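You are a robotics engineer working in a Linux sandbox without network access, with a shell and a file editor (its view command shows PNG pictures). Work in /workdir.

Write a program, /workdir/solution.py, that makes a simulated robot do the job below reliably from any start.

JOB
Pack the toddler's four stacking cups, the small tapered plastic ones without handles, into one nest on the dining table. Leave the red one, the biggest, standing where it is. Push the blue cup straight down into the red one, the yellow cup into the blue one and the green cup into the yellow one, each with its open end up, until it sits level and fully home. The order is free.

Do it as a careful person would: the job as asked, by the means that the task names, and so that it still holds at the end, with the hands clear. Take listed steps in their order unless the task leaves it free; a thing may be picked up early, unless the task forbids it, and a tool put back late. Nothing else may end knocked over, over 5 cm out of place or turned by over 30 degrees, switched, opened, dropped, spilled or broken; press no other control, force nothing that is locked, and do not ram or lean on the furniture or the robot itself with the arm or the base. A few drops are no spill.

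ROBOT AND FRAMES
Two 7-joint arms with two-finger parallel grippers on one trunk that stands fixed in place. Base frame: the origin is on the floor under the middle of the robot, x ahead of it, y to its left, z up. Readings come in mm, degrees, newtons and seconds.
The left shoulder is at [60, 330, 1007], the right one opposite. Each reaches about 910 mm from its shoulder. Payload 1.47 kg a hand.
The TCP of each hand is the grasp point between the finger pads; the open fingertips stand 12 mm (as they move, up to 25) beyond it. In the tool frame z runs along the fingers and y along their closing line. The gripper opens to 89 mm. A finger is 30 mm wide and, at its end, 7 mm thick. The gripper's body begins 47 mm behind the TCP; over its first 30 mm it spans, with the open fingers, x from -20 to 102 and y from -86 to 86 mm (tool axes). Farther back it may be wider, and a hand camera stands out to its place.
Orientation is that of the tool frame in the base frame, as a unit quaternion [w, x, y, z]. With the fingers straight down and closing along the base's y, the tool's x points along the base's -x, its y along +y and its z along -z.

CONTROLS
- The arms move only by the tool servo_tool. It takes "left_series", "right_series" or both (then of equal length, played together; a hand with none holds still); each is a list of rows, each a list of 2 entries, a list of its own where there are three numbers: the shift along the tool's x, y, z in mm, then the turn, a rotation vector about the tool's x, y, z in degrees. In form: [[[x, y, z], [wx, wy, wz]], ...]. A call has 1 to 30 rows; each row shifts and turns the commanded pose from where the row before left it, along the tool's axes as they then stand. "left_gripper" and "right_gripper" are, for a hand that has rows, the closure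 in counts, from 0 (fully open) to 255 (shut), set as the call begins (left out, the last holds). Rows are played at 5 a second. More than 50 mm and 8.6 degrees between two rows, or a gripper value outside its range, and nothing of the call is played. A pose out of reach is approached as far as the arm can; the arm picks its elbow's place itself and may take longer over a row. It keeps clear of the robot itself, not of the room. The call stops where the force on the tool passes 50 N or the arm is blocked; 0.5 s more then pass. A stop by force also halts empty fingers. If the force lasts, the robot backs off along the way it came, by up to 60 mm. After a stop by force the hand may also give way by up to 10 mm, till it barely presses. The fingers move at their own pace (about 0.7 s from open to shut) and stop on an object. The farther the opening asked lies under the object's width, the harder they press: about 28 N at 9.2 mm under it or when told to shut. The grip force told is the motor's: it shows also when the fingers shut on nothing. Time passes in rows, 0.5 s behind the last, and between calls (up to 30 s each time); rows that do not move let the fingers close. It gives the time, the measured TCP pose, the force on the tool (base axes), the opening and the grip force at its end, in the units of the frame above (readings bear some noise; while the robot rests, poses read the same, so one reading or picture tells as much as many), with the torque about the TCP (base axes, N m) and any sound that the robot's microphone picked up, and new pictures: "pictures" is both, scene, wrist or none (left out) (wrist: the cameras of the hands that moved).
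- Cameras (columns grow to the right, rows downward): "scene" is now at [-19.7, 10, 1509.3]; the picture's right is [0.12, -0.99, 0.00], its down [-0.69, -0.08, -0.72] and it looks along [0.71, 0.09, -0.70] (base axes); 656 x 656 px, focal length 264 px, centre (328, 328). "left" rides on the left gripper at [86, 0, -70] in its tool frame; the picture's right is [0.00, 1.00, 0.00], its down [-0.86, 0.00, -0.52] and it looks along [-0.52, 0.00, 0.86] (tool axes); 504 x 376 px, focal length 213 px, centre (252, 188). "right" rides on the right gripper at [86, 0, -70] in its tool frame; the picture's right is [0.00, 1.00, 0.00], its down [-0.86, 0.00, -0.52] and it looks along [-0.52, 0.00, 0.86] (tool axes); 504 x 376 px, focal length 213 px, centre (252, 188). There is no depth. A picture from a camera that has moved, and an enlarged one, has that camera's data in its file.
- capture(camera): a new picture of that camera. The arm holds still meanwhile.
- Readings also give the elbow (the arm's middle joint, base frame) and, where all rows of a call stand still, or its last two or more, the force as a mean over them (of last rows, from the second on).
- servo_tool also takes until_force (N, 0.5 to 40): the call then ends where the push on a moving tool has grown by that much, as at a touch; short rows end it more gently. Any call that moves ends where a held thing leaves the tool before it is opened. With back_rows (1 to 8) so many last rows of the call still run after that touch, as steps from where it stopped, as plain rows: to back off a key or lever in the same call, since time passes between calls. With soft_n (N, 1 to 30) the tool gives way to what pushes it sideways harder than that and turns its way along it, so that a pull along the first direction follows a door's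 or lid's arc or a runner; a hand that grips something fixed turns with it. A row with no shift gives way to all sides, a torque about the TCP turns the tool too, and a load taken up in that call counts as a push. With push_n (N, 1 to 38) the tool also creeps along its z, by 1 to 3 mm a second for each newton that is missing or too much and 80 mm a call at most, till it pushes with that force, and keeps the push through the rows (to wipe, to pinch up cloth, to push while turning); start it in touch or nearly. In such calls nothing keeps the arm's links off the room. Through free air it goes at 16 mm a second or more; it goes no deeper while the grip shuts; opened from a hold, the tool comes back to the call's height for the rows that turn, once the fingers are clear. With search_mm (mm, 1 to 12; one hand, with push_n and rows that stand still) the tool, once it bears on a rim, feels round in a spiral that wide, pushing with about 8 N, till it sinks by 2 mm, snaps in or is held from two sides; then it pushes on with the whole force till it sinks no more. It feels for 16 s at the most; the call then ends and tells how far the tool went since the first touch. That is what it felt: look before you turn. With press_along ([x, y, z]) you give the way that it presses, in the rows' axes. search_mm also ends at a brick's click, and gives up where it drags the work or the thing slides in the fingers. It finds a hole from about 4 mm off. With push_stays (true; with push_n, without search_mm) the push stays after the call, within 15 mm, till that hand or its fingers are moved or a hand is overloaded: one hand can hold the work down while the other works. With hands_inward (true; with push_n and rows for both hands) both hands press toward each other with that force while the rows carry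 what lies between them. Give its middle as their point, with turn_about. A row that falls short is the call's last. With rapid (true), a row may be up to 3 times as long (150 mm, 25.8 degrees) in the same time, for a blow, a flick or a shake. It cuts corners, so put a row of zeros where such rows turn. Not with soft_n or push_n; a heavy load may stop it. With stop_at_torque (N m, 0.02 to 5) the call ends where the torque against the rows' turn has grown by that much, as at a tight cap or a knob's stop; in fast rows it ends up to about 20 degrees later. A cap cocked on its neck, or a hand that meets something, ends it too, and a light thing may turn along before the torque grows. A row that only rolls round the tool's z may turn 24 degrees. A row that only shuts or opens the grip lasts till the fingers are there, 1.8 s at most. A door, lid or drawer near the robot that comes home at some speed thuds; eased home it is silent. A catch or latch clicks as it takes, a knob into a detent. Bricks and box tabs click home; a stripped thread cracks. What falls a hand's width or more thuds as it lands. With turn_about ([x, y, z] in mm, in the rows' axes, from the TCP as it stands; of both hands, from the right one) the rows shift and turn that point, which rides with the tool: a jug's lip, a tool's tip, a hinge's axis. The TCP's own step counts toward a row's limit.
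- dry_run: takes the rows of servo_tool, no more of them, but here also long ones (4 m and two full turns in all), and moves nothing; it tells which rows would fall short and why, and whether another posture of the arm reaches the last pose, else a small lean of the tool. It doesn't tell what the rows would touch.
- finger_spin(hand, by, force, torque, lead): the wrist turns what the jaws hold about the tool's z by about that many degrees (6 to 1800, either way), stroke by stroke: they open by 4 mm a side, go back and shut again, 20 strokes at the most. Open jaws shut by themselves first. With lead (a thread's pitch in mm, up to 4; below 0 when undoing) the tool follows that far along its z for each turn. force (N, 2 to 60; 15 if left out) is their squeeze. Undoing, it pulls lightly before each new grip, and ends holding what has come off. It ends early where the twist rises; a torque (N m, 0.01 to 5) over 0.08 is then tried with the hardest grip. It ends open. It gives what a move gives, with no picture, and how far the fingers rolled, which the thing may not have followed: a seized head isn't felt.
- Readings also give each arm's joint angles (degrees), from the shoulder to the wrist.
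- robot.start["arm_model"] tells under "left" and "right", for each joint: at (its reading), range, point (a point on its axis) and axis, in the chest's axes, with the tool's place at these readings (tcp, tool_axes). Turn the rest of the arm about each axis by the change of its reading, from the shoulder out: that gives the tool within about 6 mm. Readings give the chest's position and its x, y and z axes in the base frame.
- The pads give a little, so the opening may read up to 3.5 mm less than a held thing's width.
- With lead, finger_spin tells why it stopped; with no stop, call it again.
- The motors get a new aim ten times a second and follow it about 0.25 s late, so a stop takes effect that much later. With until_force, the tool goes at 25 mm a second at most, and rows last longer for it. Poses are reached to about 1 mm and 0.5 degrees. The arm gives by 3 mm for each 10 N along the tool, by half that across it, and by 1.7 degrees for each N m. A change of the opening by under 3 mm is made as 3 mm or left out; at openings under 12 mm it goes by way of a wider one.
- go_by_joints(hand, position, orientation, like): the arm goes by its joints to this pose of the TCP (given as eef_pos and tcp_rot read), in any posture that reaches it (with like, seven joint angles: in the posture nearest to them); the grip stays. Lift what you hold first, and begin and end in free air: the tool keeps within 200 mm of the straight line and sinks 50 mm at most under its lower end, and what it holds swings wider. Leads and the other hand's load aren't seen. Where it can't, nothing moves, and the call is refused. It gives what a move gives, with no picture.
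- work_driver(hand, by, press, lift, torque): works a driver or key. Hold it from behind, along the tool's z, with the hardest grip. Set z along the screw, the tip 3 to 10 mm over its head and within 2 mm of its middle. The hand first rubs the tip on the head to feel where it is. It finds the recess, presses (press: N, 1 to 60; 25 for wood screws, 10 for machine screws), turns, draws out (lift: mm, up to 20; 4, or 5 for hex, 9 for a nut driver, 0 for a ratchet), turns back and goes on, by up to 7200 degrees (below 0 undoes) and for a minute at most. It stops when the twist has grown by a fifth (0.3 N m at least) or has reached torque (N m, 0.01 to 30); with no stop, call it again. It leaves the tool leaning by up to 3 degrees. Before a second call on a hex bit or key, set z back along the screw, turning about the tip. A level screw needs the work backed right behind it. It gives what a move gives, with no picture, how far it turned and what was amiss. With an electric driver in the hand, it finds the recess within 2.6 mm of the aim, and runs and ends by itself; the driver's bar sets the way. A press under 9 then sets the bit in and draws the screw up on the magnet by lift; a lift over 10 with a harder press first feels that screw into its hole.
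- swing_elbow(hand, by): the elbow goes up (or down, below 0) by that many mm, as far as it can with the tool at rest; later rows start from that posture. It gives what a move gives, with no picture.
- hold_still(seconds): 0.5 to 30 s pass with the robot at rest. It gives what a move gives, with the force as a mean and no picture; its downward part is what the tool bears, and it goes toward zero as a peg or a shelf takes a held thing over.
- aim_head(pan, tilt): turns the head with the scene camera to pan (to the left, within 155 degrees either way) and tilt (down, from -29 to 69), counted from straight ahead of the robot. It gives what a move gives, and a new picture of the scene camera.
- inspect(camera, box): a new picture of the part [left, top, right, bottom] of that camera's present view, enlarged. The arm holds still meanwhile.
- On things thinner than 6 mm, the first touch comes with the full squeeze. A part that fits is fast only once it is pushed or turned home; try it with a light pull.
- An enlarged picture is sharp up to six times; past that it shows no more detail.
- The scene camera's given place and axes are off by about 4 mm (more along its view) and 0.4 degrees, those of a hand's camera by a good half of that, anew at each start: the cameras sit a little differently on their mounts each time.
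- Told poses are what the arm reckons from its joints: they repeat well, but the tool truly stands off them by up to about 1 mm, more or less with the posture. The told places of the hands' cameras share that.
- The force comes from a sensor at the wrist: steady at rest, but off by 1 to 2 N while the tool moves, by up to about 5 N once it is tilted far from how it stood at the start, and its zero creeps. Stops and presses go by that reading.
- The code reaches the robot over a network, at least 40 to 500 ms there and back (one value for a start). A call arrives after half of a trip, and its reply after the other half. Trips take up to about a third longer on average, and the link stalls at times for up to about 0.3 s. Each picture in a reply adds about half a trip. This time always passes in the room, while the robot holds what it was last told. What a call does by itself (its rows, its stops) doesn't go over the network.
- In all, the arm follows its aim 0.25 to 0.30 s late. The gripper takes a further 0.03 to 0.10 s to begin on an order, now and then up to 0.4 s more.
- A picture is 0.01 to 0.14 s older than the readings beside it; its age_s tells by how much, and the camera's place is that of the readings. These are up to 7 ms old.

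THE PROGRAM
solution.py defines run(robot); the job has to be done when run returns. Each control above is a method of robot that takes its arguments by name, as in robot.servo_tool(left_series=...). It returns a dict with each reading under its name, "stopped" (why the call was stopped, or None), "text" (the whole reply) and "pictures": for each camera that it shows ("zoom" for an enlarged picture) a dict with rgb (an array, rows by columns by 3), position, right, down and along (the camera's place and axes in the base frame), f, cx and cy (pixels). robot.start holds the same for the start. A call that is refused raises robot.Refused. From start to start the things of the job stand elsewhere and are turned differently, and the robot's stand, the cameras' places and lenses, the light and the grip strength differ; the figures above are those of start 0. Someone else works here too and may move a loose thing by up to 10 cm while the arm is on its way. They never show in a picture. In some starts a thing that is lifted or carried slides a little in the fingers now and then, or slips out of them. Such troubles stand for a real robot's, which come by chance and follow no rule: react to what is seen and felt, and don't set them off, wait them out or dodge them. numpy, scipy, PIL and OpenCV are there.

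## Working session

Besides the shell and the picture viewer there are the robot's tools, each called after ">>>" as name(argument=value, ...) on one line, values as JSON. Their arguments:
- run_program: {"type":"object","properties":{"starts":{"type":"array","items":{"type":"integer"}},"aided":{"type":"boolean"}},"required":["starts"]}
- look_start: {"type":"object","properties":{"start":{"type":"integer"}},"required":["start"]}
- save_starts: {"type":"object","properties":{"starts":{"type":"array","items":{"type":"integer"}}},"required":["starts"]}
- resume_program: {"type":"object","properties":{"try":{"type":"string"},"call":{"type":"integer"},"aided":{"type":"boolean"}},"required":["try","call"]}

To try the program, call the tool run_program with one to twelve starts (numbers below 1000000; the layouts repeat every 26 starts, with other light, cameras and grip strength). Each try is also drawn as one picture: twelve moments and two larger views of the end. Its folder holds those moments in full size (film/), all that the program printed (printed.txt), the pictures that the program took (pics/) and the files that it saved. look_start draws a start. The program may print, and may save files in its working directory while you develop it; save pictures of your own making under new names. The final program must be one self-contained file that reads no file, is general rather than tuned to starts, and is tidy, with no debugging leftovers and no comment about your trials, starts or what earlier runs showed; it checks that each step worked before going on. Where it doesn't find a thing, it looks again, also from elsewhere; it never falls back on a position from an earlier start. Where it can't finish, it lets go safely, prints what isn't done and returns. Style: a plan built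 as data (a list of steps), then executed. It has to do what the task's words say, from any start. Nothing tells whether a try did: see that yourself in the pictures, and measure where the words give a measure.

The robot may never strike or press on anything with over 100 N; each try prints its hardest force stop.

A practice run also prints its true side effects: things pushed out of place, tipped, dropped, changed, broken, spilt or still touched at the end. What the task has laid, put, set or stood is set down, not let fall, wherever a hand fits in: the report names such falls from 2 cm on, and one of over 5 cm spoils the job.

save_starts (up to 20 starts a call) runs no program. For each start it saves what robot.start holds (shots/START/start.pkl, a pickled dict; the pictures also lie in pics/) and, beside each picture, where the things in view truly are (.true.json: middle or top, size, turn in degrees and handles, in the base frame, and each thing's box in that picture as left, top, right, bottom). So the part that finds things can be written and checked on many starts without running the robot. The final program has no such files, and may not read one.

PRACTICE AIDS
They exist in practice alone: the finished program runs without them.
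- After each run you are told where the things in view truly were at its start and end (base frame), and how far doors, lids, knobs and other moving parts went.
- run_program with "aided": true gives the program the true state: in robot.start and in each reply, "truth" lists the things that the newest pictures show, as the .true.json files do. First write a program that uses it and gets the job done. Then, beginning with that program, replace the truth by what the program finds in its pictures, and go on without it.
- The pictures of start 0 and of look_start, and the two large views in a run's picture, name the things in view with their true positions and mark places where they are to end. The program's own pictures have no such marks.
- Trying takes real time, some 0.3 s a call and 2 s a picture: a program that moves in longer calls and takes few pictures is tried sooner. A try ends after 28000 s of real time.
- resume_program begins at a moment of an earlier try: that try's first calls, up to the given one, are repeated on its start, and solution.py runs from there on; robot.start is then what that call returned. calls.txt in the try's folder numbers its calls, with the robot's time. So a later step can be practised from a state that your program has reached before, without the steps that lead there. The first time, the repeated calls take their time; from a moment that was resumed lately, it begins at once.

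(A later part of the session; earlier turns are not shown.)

```bash
cd /workdir && ls -la . src dev && cat src/a_head.py src/b_see.py src/c_cal.py
```

```text
.:
total 40
drwxr-xr-x  8 agent agent 4096 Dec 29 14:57 .
drwxr-xr-x 22 root  root  4096 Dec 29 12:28 ..
drwxr-xr-x  2 agent agent 4096 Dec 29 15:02 dev
drwxr-xr-x  2 agent agent 4096 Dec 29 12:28 pics
drwxr-xr-x 42 agent agent 4096 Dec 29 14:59 runs
drwxr-xr-x 15 agent agent 4096 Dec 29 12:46 shots
-rw-r--r--  1 agent agent 5635 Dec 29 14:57 solution.py
drwxr-xr-x  2 agent agent 4096 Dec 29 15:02 src
drwxr-xr-x  3 agent agent 4096 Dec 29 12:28 start0

dev:
total 7260
drwxr-xr-x 2 agent agent    4096 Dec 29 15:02 .
drwxr-xr-x 8 agent agent    4096 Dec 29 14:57 ..
-rw-r--r-- 1 agent agent    1573 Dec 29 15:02 E.pkl
-rw-r--r-- 1 agent agent    1513 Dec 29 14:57 c1.py
-rw-r--r-- 1 agent agent     709 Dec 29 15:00 data.py
-rw-r--r-- 1 agent agent    1155 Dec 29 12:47 e1.py
-rw-r--r-- 1 agent agent     969 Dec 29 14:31 e10.py
-rw-r--r-- 1 agent agent     943 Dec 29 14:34 e11.py
-rw-r--r-- 1 agent agent    1473 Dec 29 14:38 e12.py
-rw-r--r-- 1 agent agent    1406 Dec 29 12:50 e2.py
-rw-r--r-- 1 agent agent     534 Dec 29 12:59 e3.py
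-rw-r--r-- 1 agent agent    1673 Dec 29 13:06 e4.py
-rw-r--r-- 1 agent agent    1109 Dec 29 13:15 e5.py
-rw-r--r-- 1 agent agent    2142 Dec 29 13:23 e6.py
-rw-r--r-- 1 agent agent    2113 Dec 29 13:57 e7.py
-rw-r--r-- 1 agent agent    3526 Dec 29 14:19 e8.py
-rw-r--r-- 1 agent agent     804 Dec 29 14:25 e9.py
-rw-r--r-- 1 agent agent     909 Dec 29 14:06 fing0.py
-rw-r--r-- 1 agent agent    4122 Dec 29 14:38 lib0.py
-rw-r--r-- 1 agent agent 2236587 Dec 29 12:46 m1.png
-rw-r--r-- 1 agent agent 2683908 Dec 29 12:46 m2.png
-rw-r--r-- 1 agent agent     687 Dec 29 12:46 mont.py
-rw-r--r-- 1 agent agent     259 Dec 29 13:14 pp.sh
-rw-r--r-- 1 agent agent    1410 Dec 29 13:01 prof.py
-rw-r--r-- 1 agent agent     461 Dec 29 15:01 t1.py
-rw-r--r-- 1 agent agent    1088 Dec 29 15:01 t2.py
-rw-r--r-- 1 agent agent     789 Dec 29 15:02 t3.py
-rw-r--r-- 1 agent agent    1005 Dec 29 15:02 t4.py
-rw-r--r-- 1 agent agent 1135344 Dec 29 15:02 v.png
-rw-r--r-- 1 agent agent 1256088 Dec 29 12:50 v2.png

src:
total 24
drwxr-xr-x 2 agent agent 4096 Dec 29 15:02 .
drwxr-xr-x 8 agent agent 4096 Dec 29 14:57 ..
-rw-r--r-- 1 agent agent  833 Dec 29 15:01 a_head.py
-rw-r--r-- 1 agent agent 4937 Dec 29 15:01 b_see.py
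-rw-r--r-- 1 agent agent 1899 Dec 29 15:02 c_cal.py
"""Nest four stacking cups inside the red one, and press each of them home.

Lengths are in mm, angles in degrees, forces in N, all in the robot's base frame.
"""
from collections import namedtuple

import cv2
import numpy as np
from scipy.ndimage import map_coordinates
from scipy.optimize import least_squares
from scipy.spatial.transform import Rotation

# rim, foot: radii; seat: how far its foot stands over that of the next bigger cup when it
# is home; ride: how much higher it can hang when its facets bear on those of that cup.
Cup = namedtuple("Cup", "rim foot height seat ride")
CUPS = {
    "red": Cup(46, 38, 56, 0.0, 0.0),
    "blue": Cup(41, 34, 50, 8.5, 7.5),
    "yellow": Cup(36, 29.5, 44, 6.0, 7.0),
    "green": Cup(31, 25, 38, 4.0, 3.0),
}
TABLE = 750.0  # height of the table top
UP = np.array([0.0, 0.0, 1.0])


# ---------------------------------------------------------------------------- seeing

TINT_LIMIT = {"red": 0.52, "yellow": 0.42, "green": 0.12, "blue": 0.12}
ANGLES = np.linspace(0, 2 * np.pi, 48, endpoint=False)
SPOKES = np.column_stack([np.cos(ANGLES), np.sin(ANGLES)])


def project(picture, points):
    """Pixel places (column, row) of points; a pixel's middle lies at whole numbers."""
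    offset = np.asarray(points, float) - picture["position"]
    depth = np.maximum(offset @ picture["along"], 1.0)
    return np.stack([picture["cx"] - 0.5 + picture["f"] * (offset @ picture["right"]) / depth,
                     picture["cy"] - 0.5 + picture["f"] * (offset @ picture["down"]) / depth], -1)


def sample(image, pixels):
    """The image's values at these pixel places; nan outside the picture."""
    return map_coordinates(image, [pixels[..., 1], pixels[..., 0]], order=1, cval=np.nan)


def colour_maps(picture, names):
    """How strongly each pixel shows one of these cups' colours, and a mask of those that do."""
    rgb = cv2.GaussianBlur(picture["rgb"].astype(np.float32), (0, 0), 0.7)
    r, g, b = rgb.transpose(2, 0, 1)
    excess = {"red": r - np.maximum(g, b), "yellow": np.minimum(r, g) - b,
              "green": g - np.maximum(r, b), "blue": b - np.maximum(r, g)}
    brightness = rgb.max(2) + 12
    mask = np.any([excess[name] > TINT_LIMIT[name] * brightness for name in names], 0)
    return np.max([excess[name] for name in names], 0), mask.astype(np.float32)


def outline(picture, name, places, spokes=SPOKES):
    """The outermost pixel along each spoke of a cup that stands upright at each place."""
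    cup = CUPS[name]
    ring = np.column_stack([SPOKES, np.zeros(len(SPOKES))])
    shape = np.vstack([ring * cup.rim + UP * cup.height, ring * cup.foot]) + UP * TABLE
    feet = np.column_stack([places, np.zeros(len(places))])
    pixels = project(picture, feet[:, None] + shape)
    outermost = (pixels @ spokes.T).argmax(1)
    return np.take_along_axis(pixels, outermost[..., None], 1)


def rough_place(picture, name, mask, region):
    """The place in the region (two corners) where the cup's outline fits the mask best."""
    places = np.mgrid[region[0][0]:region[1][0]:4.0, region[0][1]:region[1][1]:4.0].reshape(2, -1).T
    middles = np.column_stack([places, np.full(len(places), TABLE + 0.7 * CUPS[name].height)])
    scale = picture["f"] / np.maximum((middles - picture["position"]) @ picture["along"], 1.0)
    gaps = cv2.distanceTransform((mask == 0).astype(np.uint8), cv2.DIST_L2, 3)
    likely = sample(gaps, project(picture, middles)) < 0.8 * CUPS[name].rim * scale
    if not likely.any():
        return None
    places, margin, spokes = places[likely], 3.5 * scale[likely, None, None], SPOKES[::2]
    edges = outline(picture, name, places, spokes)
    contrast = sample(mask, edges - margin * spokes) - sample(mask, edges + margin * spokes)
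    return places[np.nan_to_num(contrast).sum(1).argmax()]


def edge_offsets(image, pixels, normals, reach):
    """How far along each normal the image falls most steeply, and how steeply."""
    steps = np.arange(-reach - 1, reach + 1.01, 0.5)
    profiles = sample(image, pixels[:, None] + steps[:, None] * normals[:, None])
    fall = np.nan_to_num(profiles[:, :-2] - profiles[:, 2:])
    peak = fall[:, 1:-1].argmax(1) + 1
    before, top, after = (fall[np.arange(len(fall)), peak + k] for k in (-1, 0, 1))
    shift = np.clip(0.5 * (after - before) / np.maximum(2 * top - before - after, 1e-6), -1, 1)
    return steps[peak + 1] + 0.5 * shift, top


def find_cup(picture, names, region):
    """Where the upright cup names[0], which holds the other names, stands in the region.

    Gives its place and the share of its outline that the picture bears out.
    """
    name = names[0]
    strength, mask = colour_maps(picture, names)
    place = rough_place(picture, name, mask, region)
    if place is None:
        return None, 0.0
    scale = picture["f"] / np.linalg.norm([*place, TABLE + CUPS[name].height] - picture["position"])
    swell = 0.0
    for reach in (5 * scale + 1, 3 * scale + 1, 3):
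        pixels = outline(picture, name, place[None])[0]
        pixels += SPOKES * edge_offsets(strength, pixels, SPOKES, reach)[0][:, None]
        inside = np.maximum(sample(mask, pixels - 1.5 * SPOKES), sample(mask, pixels - 3 * SPOKES))
        good = (inside > 0.5) & (sample(mask, pixels + 3 * SPOKES) < 0.5)

        def misfit(guess):
            gap = ((outline(picture, name, guess[None, :2])[0] - pixels) * SPOKES).sum(1)
            return np.append((gap + guess[2] * scale)[good], guess[2])

        if good.sum() < 10:
            return None, 0.0
        fit = least_squares(misfit, [*place, swell], loss="cauchy", f_scale=0.5, diff_step=1e-4)
        place, swell = fit.x[:2], fit.x[2]
    borne_out = np.abs(fit.fun[:-1]) < max(1.0, scale)
    return place, borne_out.sum() / len(SPOKES) * (abs(swell) < 2.5)


# Straight edges of the open finger on the tool's +y side, as its camera sees them against
# what lies beyond; they run round the finger's tip, in the tool's axes.
FINGER_EDGES = [((15, 51.3, -4), (15, 51.3, 7)), ((14.1, 50.6, 11), (14.1, 48, 11)),
                ((9, 44.6, 10.5), (-11, 44.6, 10.5)), ((-15, 44.7, 5), (-15, 44.7, -20))]


def mount_error(picture, tcp, axes):
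    """How far a hand camera sits from its told place (tool axes), judged by the open fingers.

    Gives None where the picture doesn't show their edges clearly.
    """
    marks, normals = [], []
    for side in (1, -1):
        for edge in FINGER_EDGES:
            line = tcp + (np.linspace(*edge, 8) * [1, side, 1]) @ axes.T
            du, dv = np.diff(project(picture, line[[0, -1]]), axis=0)[0]
            marks.append(line)
            normals.append(np.tile(side * np.array([-dv, du]) / np.hypot(du, dv), (8, 1)))
    marks, normals = np.vstack(marks), np.vstack(normals)
    light = cv2.GaussianBlur(picture["rgb"].max(2).astype(np.float32), (0, 0), 0.7)

    def seen(error):
        return project(picture, marks - (error @ axes.T)[..., None, :])

    errors = np.mgrid[-10:10.1, -10:10.1, -10:10.1].reshape(3, -1).T
    pixels = seen(errors)
    rise = sample(light, pixels + 1.5 * normals) - sample(light, pixels - 1.5 * normals)
    error = errors[np.clip(np.nan_to_num(rise), -25, 25).sum(1).argmax()]
    for _ in range(2):
        pixels = seen(error)
        offsets, steepness = edge_offsets(-light, pixels, normals, 2)
        pixels += offsets[:, None] * normals
        clear = steepness > 4
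        if clear.mean() < 0.7:
            return None
        fit = least_squares(lambda e: ((seen(e) - pixels) * normals).sum(1)[clear], error,
                            loss="cauchy", f_scale=0.5)
        error = fit.x
    return error if np.sum(np.abs(fit.fun) < 1) > 0.7 * len(marks) else None
```

```bash
cd /workdir && cat dev/lib0.py dev/e8.py dev/pp.sh dev/data.py
```

```text
import numpy as np, cv2, pickle
from scipy.spatial.transform import Rotation as Rot
SH={'left':np.array([60.,330,1007]),'right':np.array([60.,-330,1007])}
def q2R(q): return Rot.from_quat([q[1],q[2],q[3],q[0]]).as_matrix()
def R2q(R):
    x,y,z,w=Rot.from_matrix(R).as_quat(); return [float(w),float(x),float(y),float(z)]
def lean(heading,tilt):
    h=np.array([np.cos(heading),np.sin(heading),0]); t=np.radians(tilt); up=np.array([0,0,1.])
    z=np.sin(t)*h-np.cos(t)*up; x=np.cos(t)*h+np.sin(t)*up
    return np.column_stack([x,np.cross(z,x),z])
def head_to(hand,p): d=np.asarray(p)-SH[hand]; return np.arctan2(d[1],d[0])
class B:
    def __init__(s,robot): s.r=robot; s.last=robot.start; s.cmd={h:s.pose(h) for h in SH}
    def pose(s,h): return np.array(s.last[h+'_eef_pos'],float),q2R(s.last[h+'_tcp_rot'])
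    def rows(s,h,p,R,step=40,ang=8):
        p0,R0=s.cmd[h]; R=R0 if R is None else R
        rv=Rot.from_matrix(R0.T@R).as_rotvec()
        n=int(max(1,np.ceil(np.linalg.norm(p-p0)/step),np.ceil(np.degrees(np.linalg.norm(rv))/ang)))
        out=[];Rc=R0
        for i in range(n):
            out.append([(Rc.T@(p-p0)/n).tolist(),np.degrees(rv/n).tolist()]); Rc=Rc@Rot.from_rotvec(rv/n).as_matrix()
        return out
    def move(s,h,p,R=None,grip=None,step=40,hold=0,**kw):
        Rn=s.cmd[h][1] if R is None else R
        low=p[2]+min(Rn[2]@[x,0,25] for x in(-15,15))
        assert low>735 and (low>775 or 'until_force' in kw or np.linalg.norm(p-s.cmd[h][0])<12 or p[2]>s.cmd[h][0][2]),('too low',p)
        rows=s.rows(h,np.array(p,float),R,step)+[[[0,0,0],[0,0,0]]]*hold
        for k in range(0,len(rows),30):
            a={h+'_series':rows[k:k+30]}
            if grip is not None: a[h+'_gripper']=int(grip)
            s.last=s.r.servo_tool(**a,**kw)
            if s.last['stopped']: break
        s.cmd[h]=s.pose(h) if s.last['stopped'] else (np.array(p,float),s.cmd[h][1] if R is None else R)
        s.show(h,p)
        assert 'out of reach' not in s.last['text'] and 'passed its limit' not in s.last['text']
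        assert s.last['stopped'] or np.linalg.norm(s.pose(h)[0]-p)<s.tol
        return s.last
    tol=8
    def joints(s,h,p,R,**kw):
        s.last=s.r.go_by_joints(hand=h,position=[float(v) for v in p],orientation=R2q(R),**kw); s.cmd[h]=(np.array(p,float),R); s.show(h,p); return s.last
    def show(s,h,p=None):
        l=s.last
        print(h,'t',l['time_s'],'aim',None if p is None else np.round(p,1),'at',l[h+'_eef_pos'],'F',l[h+'_ft_force'],'T',l[h+'_torque'],'w',l[h+'_grip_width'],'gf',l[h+'_grasp_force'],'J',l[h+'_joint angles'],'stop',l['stopped'])
        extra=[x for x in l['text'].split('\n') if not x.startswith(('left_','right_','time_s','chest','head','right joints allow','left joints allow'))]
        if extra: print('    ',extra)
def project(pic,P):
    d=np.asarray(P,float)-pic['position']
    z=d@pic['along']
    return np.stack([pic['cx']+pic['f']*(d@pic['right'])/z,pic['cy']+pic['f']*(d@pic['down'])/z],-1)
def truth(rep):
    out={}
    tr=rep['truth']
    for t in tr:
        if t['name']!='stacking cup': continue
        k={92:'red',82:'blue',72:'yellow',62:'green'}.get(int(round(max(t['size']))))
        out[k]=t
    return out
def tipd(w): return 12+np.sqrt(55**2-(35.465-(88.7-w)/2)**2)-42.04
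def counts(w): return int(np.clip(round((88.7-w)/0.349),0,255))
def tr(robot,b,names=('red','blue','yellow','green')):
    r=robot.capture(camera='scene'); T=truth(r)
    for k in names:
        if k in T: print('    TRUE',k,T[k]['centre'],'tilt',T[k]['tilt'],T[k]['foot_top_z'])
    return T
def wrist_dist(h,p,R):
    z=R[:,2]; d=p-247*z-SH[h]; a=d@z; r=np.linalg.norm(d-a*z)
    return np.hypot(a,r-76)
def pick_tilt(h,pts,off,lo=10,lim=636):
    best=None
    for t in range(lo,66):
        w=max(wrist_dist(h,p-lean(head_to(h,p),t)@off,lean(head_to(h,p),t)) for p in pts)
        if w<lim: return t
        if best is None or w<best[0]: best=(w,t)
    return best[1]

def resync(b,h,up=45):
    p,R=b.pose(h); b.cmd[h]=(p,b.cmd[h][1]); tol=b.tol; b.tol=99
    b.move(h,p+[0,0,up],None,hold=2); b.tol=tol
    b.cmd[h]=(b.pose(h)[0],b.cmd[h][1])
D={'red':92,'blue':82,'yellow':72,'green':62}
HOME={'blue':8.5,'yellow':6,'green':4}
def rim(T,k):
    c=np.array(T[k]['centre']); c[2]=T[k]['foot_top_z'][1]; return c
def upd(robot,T): T.update(truth(robot.capture(camera='left')))
def nest(robot,b,h,T,k,o,want):
    c=rim(T,k); r=rim(T,o)
    off=np.array([-4,0,tipd(D[k])-8])
    tilt=pick_tilt(h,[c,c+[0,0,80],r,r+[0,0,80]],off); print('tilt',tilt)
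    hd=head_to(h,c); R=lean(hd,tilt); p=c-R@off
    b.joints(h,p+[0,0,120],R)
    for i in range(5):
        b.move(h,p+[0,0,40],R,grip=0,pictures='wrist',hold=3)
        T.update(truth(b.last)); d=np.hypot(*(c[:2]-T[k]['centre'][:2])); c[:2]=T[k]['centre'][:2]; p=c-R@off
        if d<1.5: break
        tilt=pick_tilt(h,[c,c+[0,0,80],r,r+[0,0,80]],off); hd=head_to(h,c); R=lean(hd,tilt); p=c-R@off
    b.move(h,p,R,step=10,until_force=6)
    b.move(h,p,R,grip=counts(D[k]-9),hold=4)
    assert b.last[h+'_grasp_force']>10
    b.move(h,p+[0,0,80],R)
    hd=head_to(h,r); R=lean(hd,tilt); p=r-R@off
    b.move(h,p+[0,0,80],R,pictures='wrist')
    T.update(truth(b.last)); r[:2]=T[o]['centre'][:2]
    da=(want-(T[k]['yaw']-T[o]['yaw'])+11.25)%22.5-11.25
    R=lean(hd+np.radians(da),tilt); p=r-R@off
    b.move(h,p+[0,0,80],R)
    b.move(h,p+[0,0,25],R,step=15)
    b.move(h,p+[0,0,0],R,step=2,until_force=2)
    p,_=b.pose(h)
    b.move(h,p+[0,0,1],R,grip=counts(D[k]+6),hold=4)
    b.move(h,p+[0,0,50],R,pictures='wrist')
    T.update(truth(b.last)); return state(T,k,o)
def state(T,k,o):
    hh=T[k]['foot_top_z'][0]-T[o]['foot_top_z'][0]
    print('STATE',k,'rel',(T[k]['yaw']-T[o]['yaw'])%360,'mod',(T[k]['yaw']-T[o]['yaw'])%22.5,'h',hh,T[k]['centre'],T[k]['foot_top_z'],'tilt',T[k]['tilt'],'outer',T[o]['centre'],T[o]['yaw'])
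    assert -1<hh<40 and np.hypot(*(np.array(T[k]['centre'])-T[o]['centre'])[:2])<8
    return hh
def corner(R,w): return R@np.array([-15,0,tipd(w)])
def regrip(robot,b,h,T,k,o,want,tilt):
    r=rim(T,o); r[:2]=T[k]['centre'][:2]
    hd=head_to(h,r); R=lean(hd,tilt); wo=min(88.7,D[k]+6.7)
    p=r-corner(R,wo)
    b.move(h,p+[0,0,25],R,grip=counts(wo),hold=2)
    r[2]+=0.7
    p=r-corner(R,D[k]-3)
    b.move(h,p,R,step=3,until_force=3)
    b.move(h,p,R,grip=counts(D[k]-9),hold=4)
    b.move(h,p+[0,0,9],R,pictures='wrist'); T.update(truth(b.last)); state(T,k,o)
    b.move(h,p+[0,0,9],R,hold=8,pictures='wrist'); T.update(truth(b.last)); state(T,k,o)
    da=(want-(T[k]['yaw']-T[o]['yaw'])+11.25)%22.5-11.25
    R=lean(hd+np.radians(da),tilt); p=r-corner(R,D[k]-3)
    b.move(h,p+[0,0,9],R)
    b.move(h,p,R,step=2,until_force=2)
    p=b.cmd[h][0]
    b.move(h,p,R,grip=counts(wo),hold=4)
    b.move(h,p+[0,0,30],R,pictures='wrist'); T.update(truth(b.last)); return state(T,k,o)
def push(robot,b,h,T,k,o,f):
    r=rim(T,k)
    R=lean(head_to(h,r),0); p=r-R@np.array([0,0,tipd(0)])
    b.move(h,p+[0,0,40],R,grip=255,hold=3)
    b.move(h,p+[0,0,-20],R,step=15)
    b.move(h,p+[0,0,-60],R,step=2,until_force=2)
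    b.last=robot.servo_tool(**{h+'_series':[[[0,0,0],[0,0,0]]]*15},push_n=f); b.show(h)
    b.cmd[h]=b.pose(h)
    b.move(h,p+[0,0,60],R,pictures='wrist')
    T.update(truth(b.last)); state(T,k,o)
def run(robot):
    b=B(robot); h='left'
    T=truth(robot.start)
    for (k,o),want,f in zip((('blue','red'),('yellow','blue'),('green','yellow')),WANT,PUSH):
        hh=nest(robot,b,h,T,k,o,0 if k!='green' else want)
        for i in range(4):
            if k=='green' or hh<HOME[k]+1.1: break
            hh=regrip(robot,b,h,T,k,o,want,RT)
        if f: push(robot,b,h,T,k,o,f)
d=$(ls -d runs/* | tail -1); echo $d; cat $d/printed.txt | sed 's/ T \[[^]]*\]//; s/stop None//; s/ J \[[^]]*\]//; s/stop stopped in row \([0-9]*\) ([a-z]* hand): the force on the tool changed.*/TOUCH/' | grep -v '"stopped in row.*as was asked' | cut -c1-220
import pickle,glob,numpy as np,cv2
def load(pat='runs/030_start*/data.pkl'):
    out={}
    for f in sorted(glob.glob(pat)):
        out[int(f.split('start')[1].split('/')[0])]=pickle.load(open(f,'rb'))
    return dict(sorted(out.items()))
def grid(tiles,n,path):
    h=max(t.shape[0] for t in tiles); w=max(t.shape[1] for t in tiles)
    tiles=[np.pad(t,((0,h-t.shape[0]),(0,w-t.shape[1]),(0,0))) for t in tiles]
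    while len(tiles)%n: tiles.append(tiles[0]*0)
    cv2.imwrite(path,np.vstack([np.hstack(tiles[k:k+n]) for k in range(0,len(tiles),n)])[...,::-1])
def cups(tr):
    return {{92:'red',82:'blue',72:'yellow',62:'green'}.get(int(round(max(t['size'])))):t for t in tr if t['name']=='stacking cup'}
```

```bash
cd /workdir && cat dev/c1.py dev/t1.py dev/t2.py dev/t3.py dev/t4.py dev/e12.py dev/e11.py; ls runs; cat shots/0/pics/*scene*.true.json | head -c 3500
```

```text
def run(robot):
    b=B(robot); b.show=lambda *a:None
    PARK={'left':np.array([330.,450,1080]),'right':np.array([330.,-450,1080])}
    out=[]
    for h in SH: b.joints(h,PARK[h],lean(0,20))
    r=robot.aim_head(pan=5,tilt=45); T=truth(r); out.append(dict(kind='scene',pic=r['pictures']['scene'],truth=r['truth']))
    pic=r['pictures']['scene']
    u=project(pic,[[450,-300,750],[450,480,750],[1050,-300,800],[1050,480,800]])
    box=[int(v) for v in (*u.min(0),*u.max(0))]; print(box)
    r=robot.inspect(camera='scene',box=box); out.append(dict(kind='zoom',pic=r['pictures']['zoom'],truth=r['truth']))
    D={'red':92,'blue':82,'yellow':72,'green':62}
    for h in SH:
        for k in D:
            c=np.array(T[k]['centre']); c[2]=T[k]['foot_top_z'][1]
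            if np.hypot(*(c-SH[h])[:2])>(876 if h=='left' else 850): continue
            off=np.array([-4,0,4.])
            tilt=pick_tilt(h,[c+[0,0,50],c+[0,0,130]],off)
            R=lean(head_to(h,c),tilt); p=c-R@off
            b.move(h,p+[0,0,130],R,step=50)
            b.move(h,p+[0,0,50],R,pictures='wrist',hold=1)
            l=b.last; out.append(dict(kind='wrist',cup=k,hand=h,tilt=tilt,pic=l['pictures'][h],truth=l['truth'],pos=l[h+'_eef_pos'],rot=l[h+'_tcp_rot'],w=l[h+'_grip_width']))
            print(h,k,tilt,l[h+'_joint angles'],np.round(np.array(l[h+'_eef_pos'])-p-[0,0,50],1))
            T.update(truth(l))
            b.move(h,p+[0,0,130],R)
        b.move(h,PARK[h],lean(0,20),step=50)
    pickle.dump(out,open('data.pkl','wb'))
import sys,time; sys.path.insert(0,'dev')
from data import *
exec(open('src/a_head.py').read()+open('src/b_see.py').read())
D=load(); ALL=((400,-400),(1050,550))
for s,d in D.items():
    for e in d[:2]:
        T=cups(e['truth']); t0=time.time(); o=''
        for k in CUPS:
            p,q=find_cup(e['pic'],[k],ALL)
            o+=f" {k} {None if p is None else np.round(p-T[k]['centre'][:2],1)} {q:.2f}"
        print(s,e['kind'],o,round(time.time()-t0,1))
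import sys,time; sys.path.insert(0,'dev')
from data import *
from lib0 import q2R
exec(open('src/a_head.py').read()+open('src/b_see.py').read())
D=load(); E={}
for s,d in D.items():
  for h in ('left','right'):
    rows=[];A=[];y=[]
    for e in d[2:]:
        if e['hand']!=h: continue
        T=cups(e['truth']); R=q2R(e['rot']); pic=e['pic']
        for k in T:
            c=np.array(T[k]['centre'][:2]); p,q=find_cup(pic,[k],(c-120,c+120))
            if k==e['cup']: rows.append(f"{k}{e['tilt']} {q:.2f} {np.round((R.T@[*(p-c),0])[1],1)}")
            if q>0.7 and (k==e['cup']):
                # camera really at told+R e : estimate is off by -(R e) along the ray
                ray=np.array([*c,750+CUPS[k].height])-pic['position']; ray/=ray[2]
                M=-(np.eye(3)-np.outer(ray,[0,0,1]))[:2]@R
                A.append(M); y.append(p-c)
    A=np.vstack(A+[np.eye(3)*0.15]); y=np.concatenate(y+[np.zeros(3)])
    x=np.linalg.lstsq(A,y,rcond=None)[0]; E[s,h]=x
    print(s,h,x.round(1),'res',np.abs(A@x-y)[:-3].max().round(1),rows)
pickle.dump(E,open('dev/E.pkl','wb'))
import sys,time; sys.path.insert(0,'dev')
from data import *
from lib0 import q2R
exec(open('src/a_head.py').read()+open('src/b_see.py').read())
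D=load(); E=pickle.load(open('dev/E.pkl','rb')); t=[]
for s,i in ((0,2),(10,3),(5,2)):
    e=D[s][i]; R=q2R(e['rot']); pic=dict(e['pic']); pic['position']=pic['position']+R@E[s,e['hand']]
    k=7; x0,y0=90,205
    im=cv2.resize(pic['rgb'][y0:y0+130,x0:x0+110],None,fx=k,fy=k,interpolation=cv2.INTER_CUBIC)
    im=np.clip(255*(im/255.)**0.55,0,255).astype(np.uint8)
    P=np.array([[15,51.35,-12],[15,51.35,12],[15,44.35,12],[-15,44.35,12],[-15,44.35,-25]])*[1,-1,1]
    u=(project(pic,np.array(e['pos'])+P@R.T)-[x0,y0]+.5)*k-.5
    cv2.polylines(im,[u.round().astype(np.int32)],False,(0,255,0),1)
    t.append(im[:,200:])
grid(t,3,'dev/v.png')
import sys,time; sys.path.insert(0,'dev')
from data import *
from lib0 import q2R
exec(open('src/a_head.py').read()+open('src/b_see.py').read()+open('src/c_cal.py').read())
D=load(); E=pickle.load(open('dev/E.pkl','rb')); res=[]; dif=[]
for s,d in D.items():
  for h in ('left','right'):
    o=[]; es=[]
    for e in d[2:]:
        if e['hand']!=h: continue
        R=q2R(e['rot']); x=mount_error(e['pic'],np.array(e['pos']),R)
        o.append(None if x is None else x.round(1).tolist())
        if x is None: continue
        pic=dict(e['pic']); pic['position']=pic['position']+R@x; k=e['cup']
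        c=np.array(cups(e['truth'])[k]['centre'][:2]); p,q=find_cup(pic,[k],(c-120,c+120))
        y=R[:2,1]; res.append([(p-c)@[-y[1],y[0]]*-1,(p-c)@y,e['tilt']]); es.append(x)
    print(s,h,E[s,h].round(1),o); dif.append(np.mean(es,0)-E[s,h])
res=np.array(res); print(res.mean(0),res.std(0),np.abs(res).max(0)); print(np.mean(dif,0),np.std(dif,0)); print(res[res[:,2]>25].mean(0),res[res[:,2]<=25].mean(0))
def allst(T):
    print('   ',[(k,T[k]['centre'],T[k]['yaw']) for k in T if k in('red','blue')])
def pull(robot,b,h,T):
    k,o='blue','red'
    r=rim(T,o); r[:2]=T[k]['centre'][:2]; r[2]+=0.5
    R=lean(head_to(h,r),20); p=r-corner(R,D[k]-3)
    b.move(h,p+[0,0,25],R,grip=0,hold=3)
    b.move(h,p,R,step=3,until_force=3)
    b.move(h,p,R,grip=counts(D[k]-9),hold=4)
    b.move(h,p+[0,0,6],R,pictures='wrist'); T.update(truth(b.last)); allst(T)
    b.move(h,p+[0,0,6],R,hold=25,pictures='wrist'); T.update(truth(b.last)); allst(T)
    b.move(h,p,R,step=2,until_force=2)
    b.move(h,b.cmd[h][0],R,grip=0,hold=3)
    b.move(h,p+[0,0,25],R,pictures='wrist'); T.update(truth(b.last)); state(T,k,o)
def push(robot,b,h,T,k,o,f):
    r=rim(T,k)
    R=lean(head_to(h,r),0); p=r-R@np.array([0,0,tipd(0)])
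    b.move(h,p+[0,0,30],R,grip=255,hold=3)
    b.move(h,p+[0,0,-35],R,step=15,until_force=3)
    b.move(h,p+[0,0,-55],R,step=2,until_force=2)
    b.last=robot.servo_tool(**{h+'_series':[[[0,0,0],[0,0,0]]]*15},push_n=f); b.show(h)
    resync(b,h,50)
    b.move(h,p+[0,0,30],R,pictures='wrist')
    T.update(truth(b.last)); state(T,k,o)
def run(robot):
    b=B(robot); h='left'
    T=truth(robot.start)
    k,o='blue','red'
    hh=nest(robot,b,h,T,k,o,11.25)
    for i in range(4):
        if hh<HOME[k]+1.1: break
        hh=regrip(robot,b,h,T,k,o,11.25,20)
    for f in (0,5,10,20,32):
        print('FORCE',f)
        if f: push(robot,b,h,T,k,o,f)
        pull(robot,b,h,T)
def allst(T):
    print('   ',[(k,T[k]['centre'],T[k]['yaw']) for k in T])
def run(robot):
    robot.start=robot.hold_still(seconds=0.5)
    b=B(robot); h='left'
    T=truth(robot.capture(camera=h)); allst(T)
    k,o='green','yellow'; w=D[k]-17
    c=rim(T,k); hd=head_to(h,c); R=lean(hd,0); p=c+[0,0,tipd(40)-20]
    b.move(h,p+[0,0,40],R,grip=counts(w-25))
    b.move(h,p,R,step=20,until_force=5)
    b.move(h,p,R,grip=counts(w+4),hold=3)
    b.move(h,p+[0,0,10],R,step=4,pictures='wrist'); T.update(truth(b.last)); allst(T)
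    b.move(h,p+[0,0,10],R,hold=15,pictures='wrist'); T.update(truth(b.last)); allst(T)
    R2=lean(hd+np.radians(-7),0)
    b.move(h,p+[0,0,10],R2,pictures='wrist'); T.update(truth(b.last)); allst(T)
    b.move(h,p+[0,0,3],R2,step=2,pictures='wrist'); T.update(truth(b.last)); allst(T)
    b.move(h,p+[0,0,3],R2,grip=counts(w-25),hold=2,pictures='wrist'); T.update(truth(b.last)); allst(T)
    scan(robot,b,h,T,k,o)
002_start0
003_start0
004_start0
005_start0
006_start0
007_start0
008_start0
009_start0
010_start9
011_start0
012_start0
013_start0
014_start9
015_start9
016_start9
017_start9
018_start9
019_start9
020_start9
021_start9
022_start9
023_start9
024_start9
025_start9
026_start9
027_start9
028_start9
029_start9
030_start0
030_start1
030_start10
030_start11
030_start12
030_start2
030_start3
030_start4
030_start5
030_start6
030_start7
030_start8
{"time_s": 0.0, "things": [{"name": "stacking cup", "centre": [603.0, -15.0, 775.0], "size": [82.0, 82.0, 50.0], "yaw": -28.0, "tilt": 0, "foot_top_z": [750.0, 800.0], "box": [344, 341, 368, 366]}, {"name": "stacking cup", "centre": [784.0, -85.0, 778.0], "size": [92.0, 92.0, 56.0], "yaw": -2.0, "tilt": 0, "foot_top_z": [750.0, 806.0], "box": [364, 309, 387, 333]}, {"name": "stacking cup", "centre": [886.0, 173.0, 772.0], "size": [72.0, 72.0, 44.0], "yaw": 150.0, "tilt": 0, "foot_top_z": [750.0, 794.0], "box": [308, 293, 324, 310]}, {"name": "stacking cup", "centre": [734.0, 30.0, 769.0], "size": [62.0, 62.0, 38.0], "yaw": -2.0, "tilt": 0, "foot_top_z": [750.0, 788.0], "box": [338, 320, 354, 337]}]}
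```

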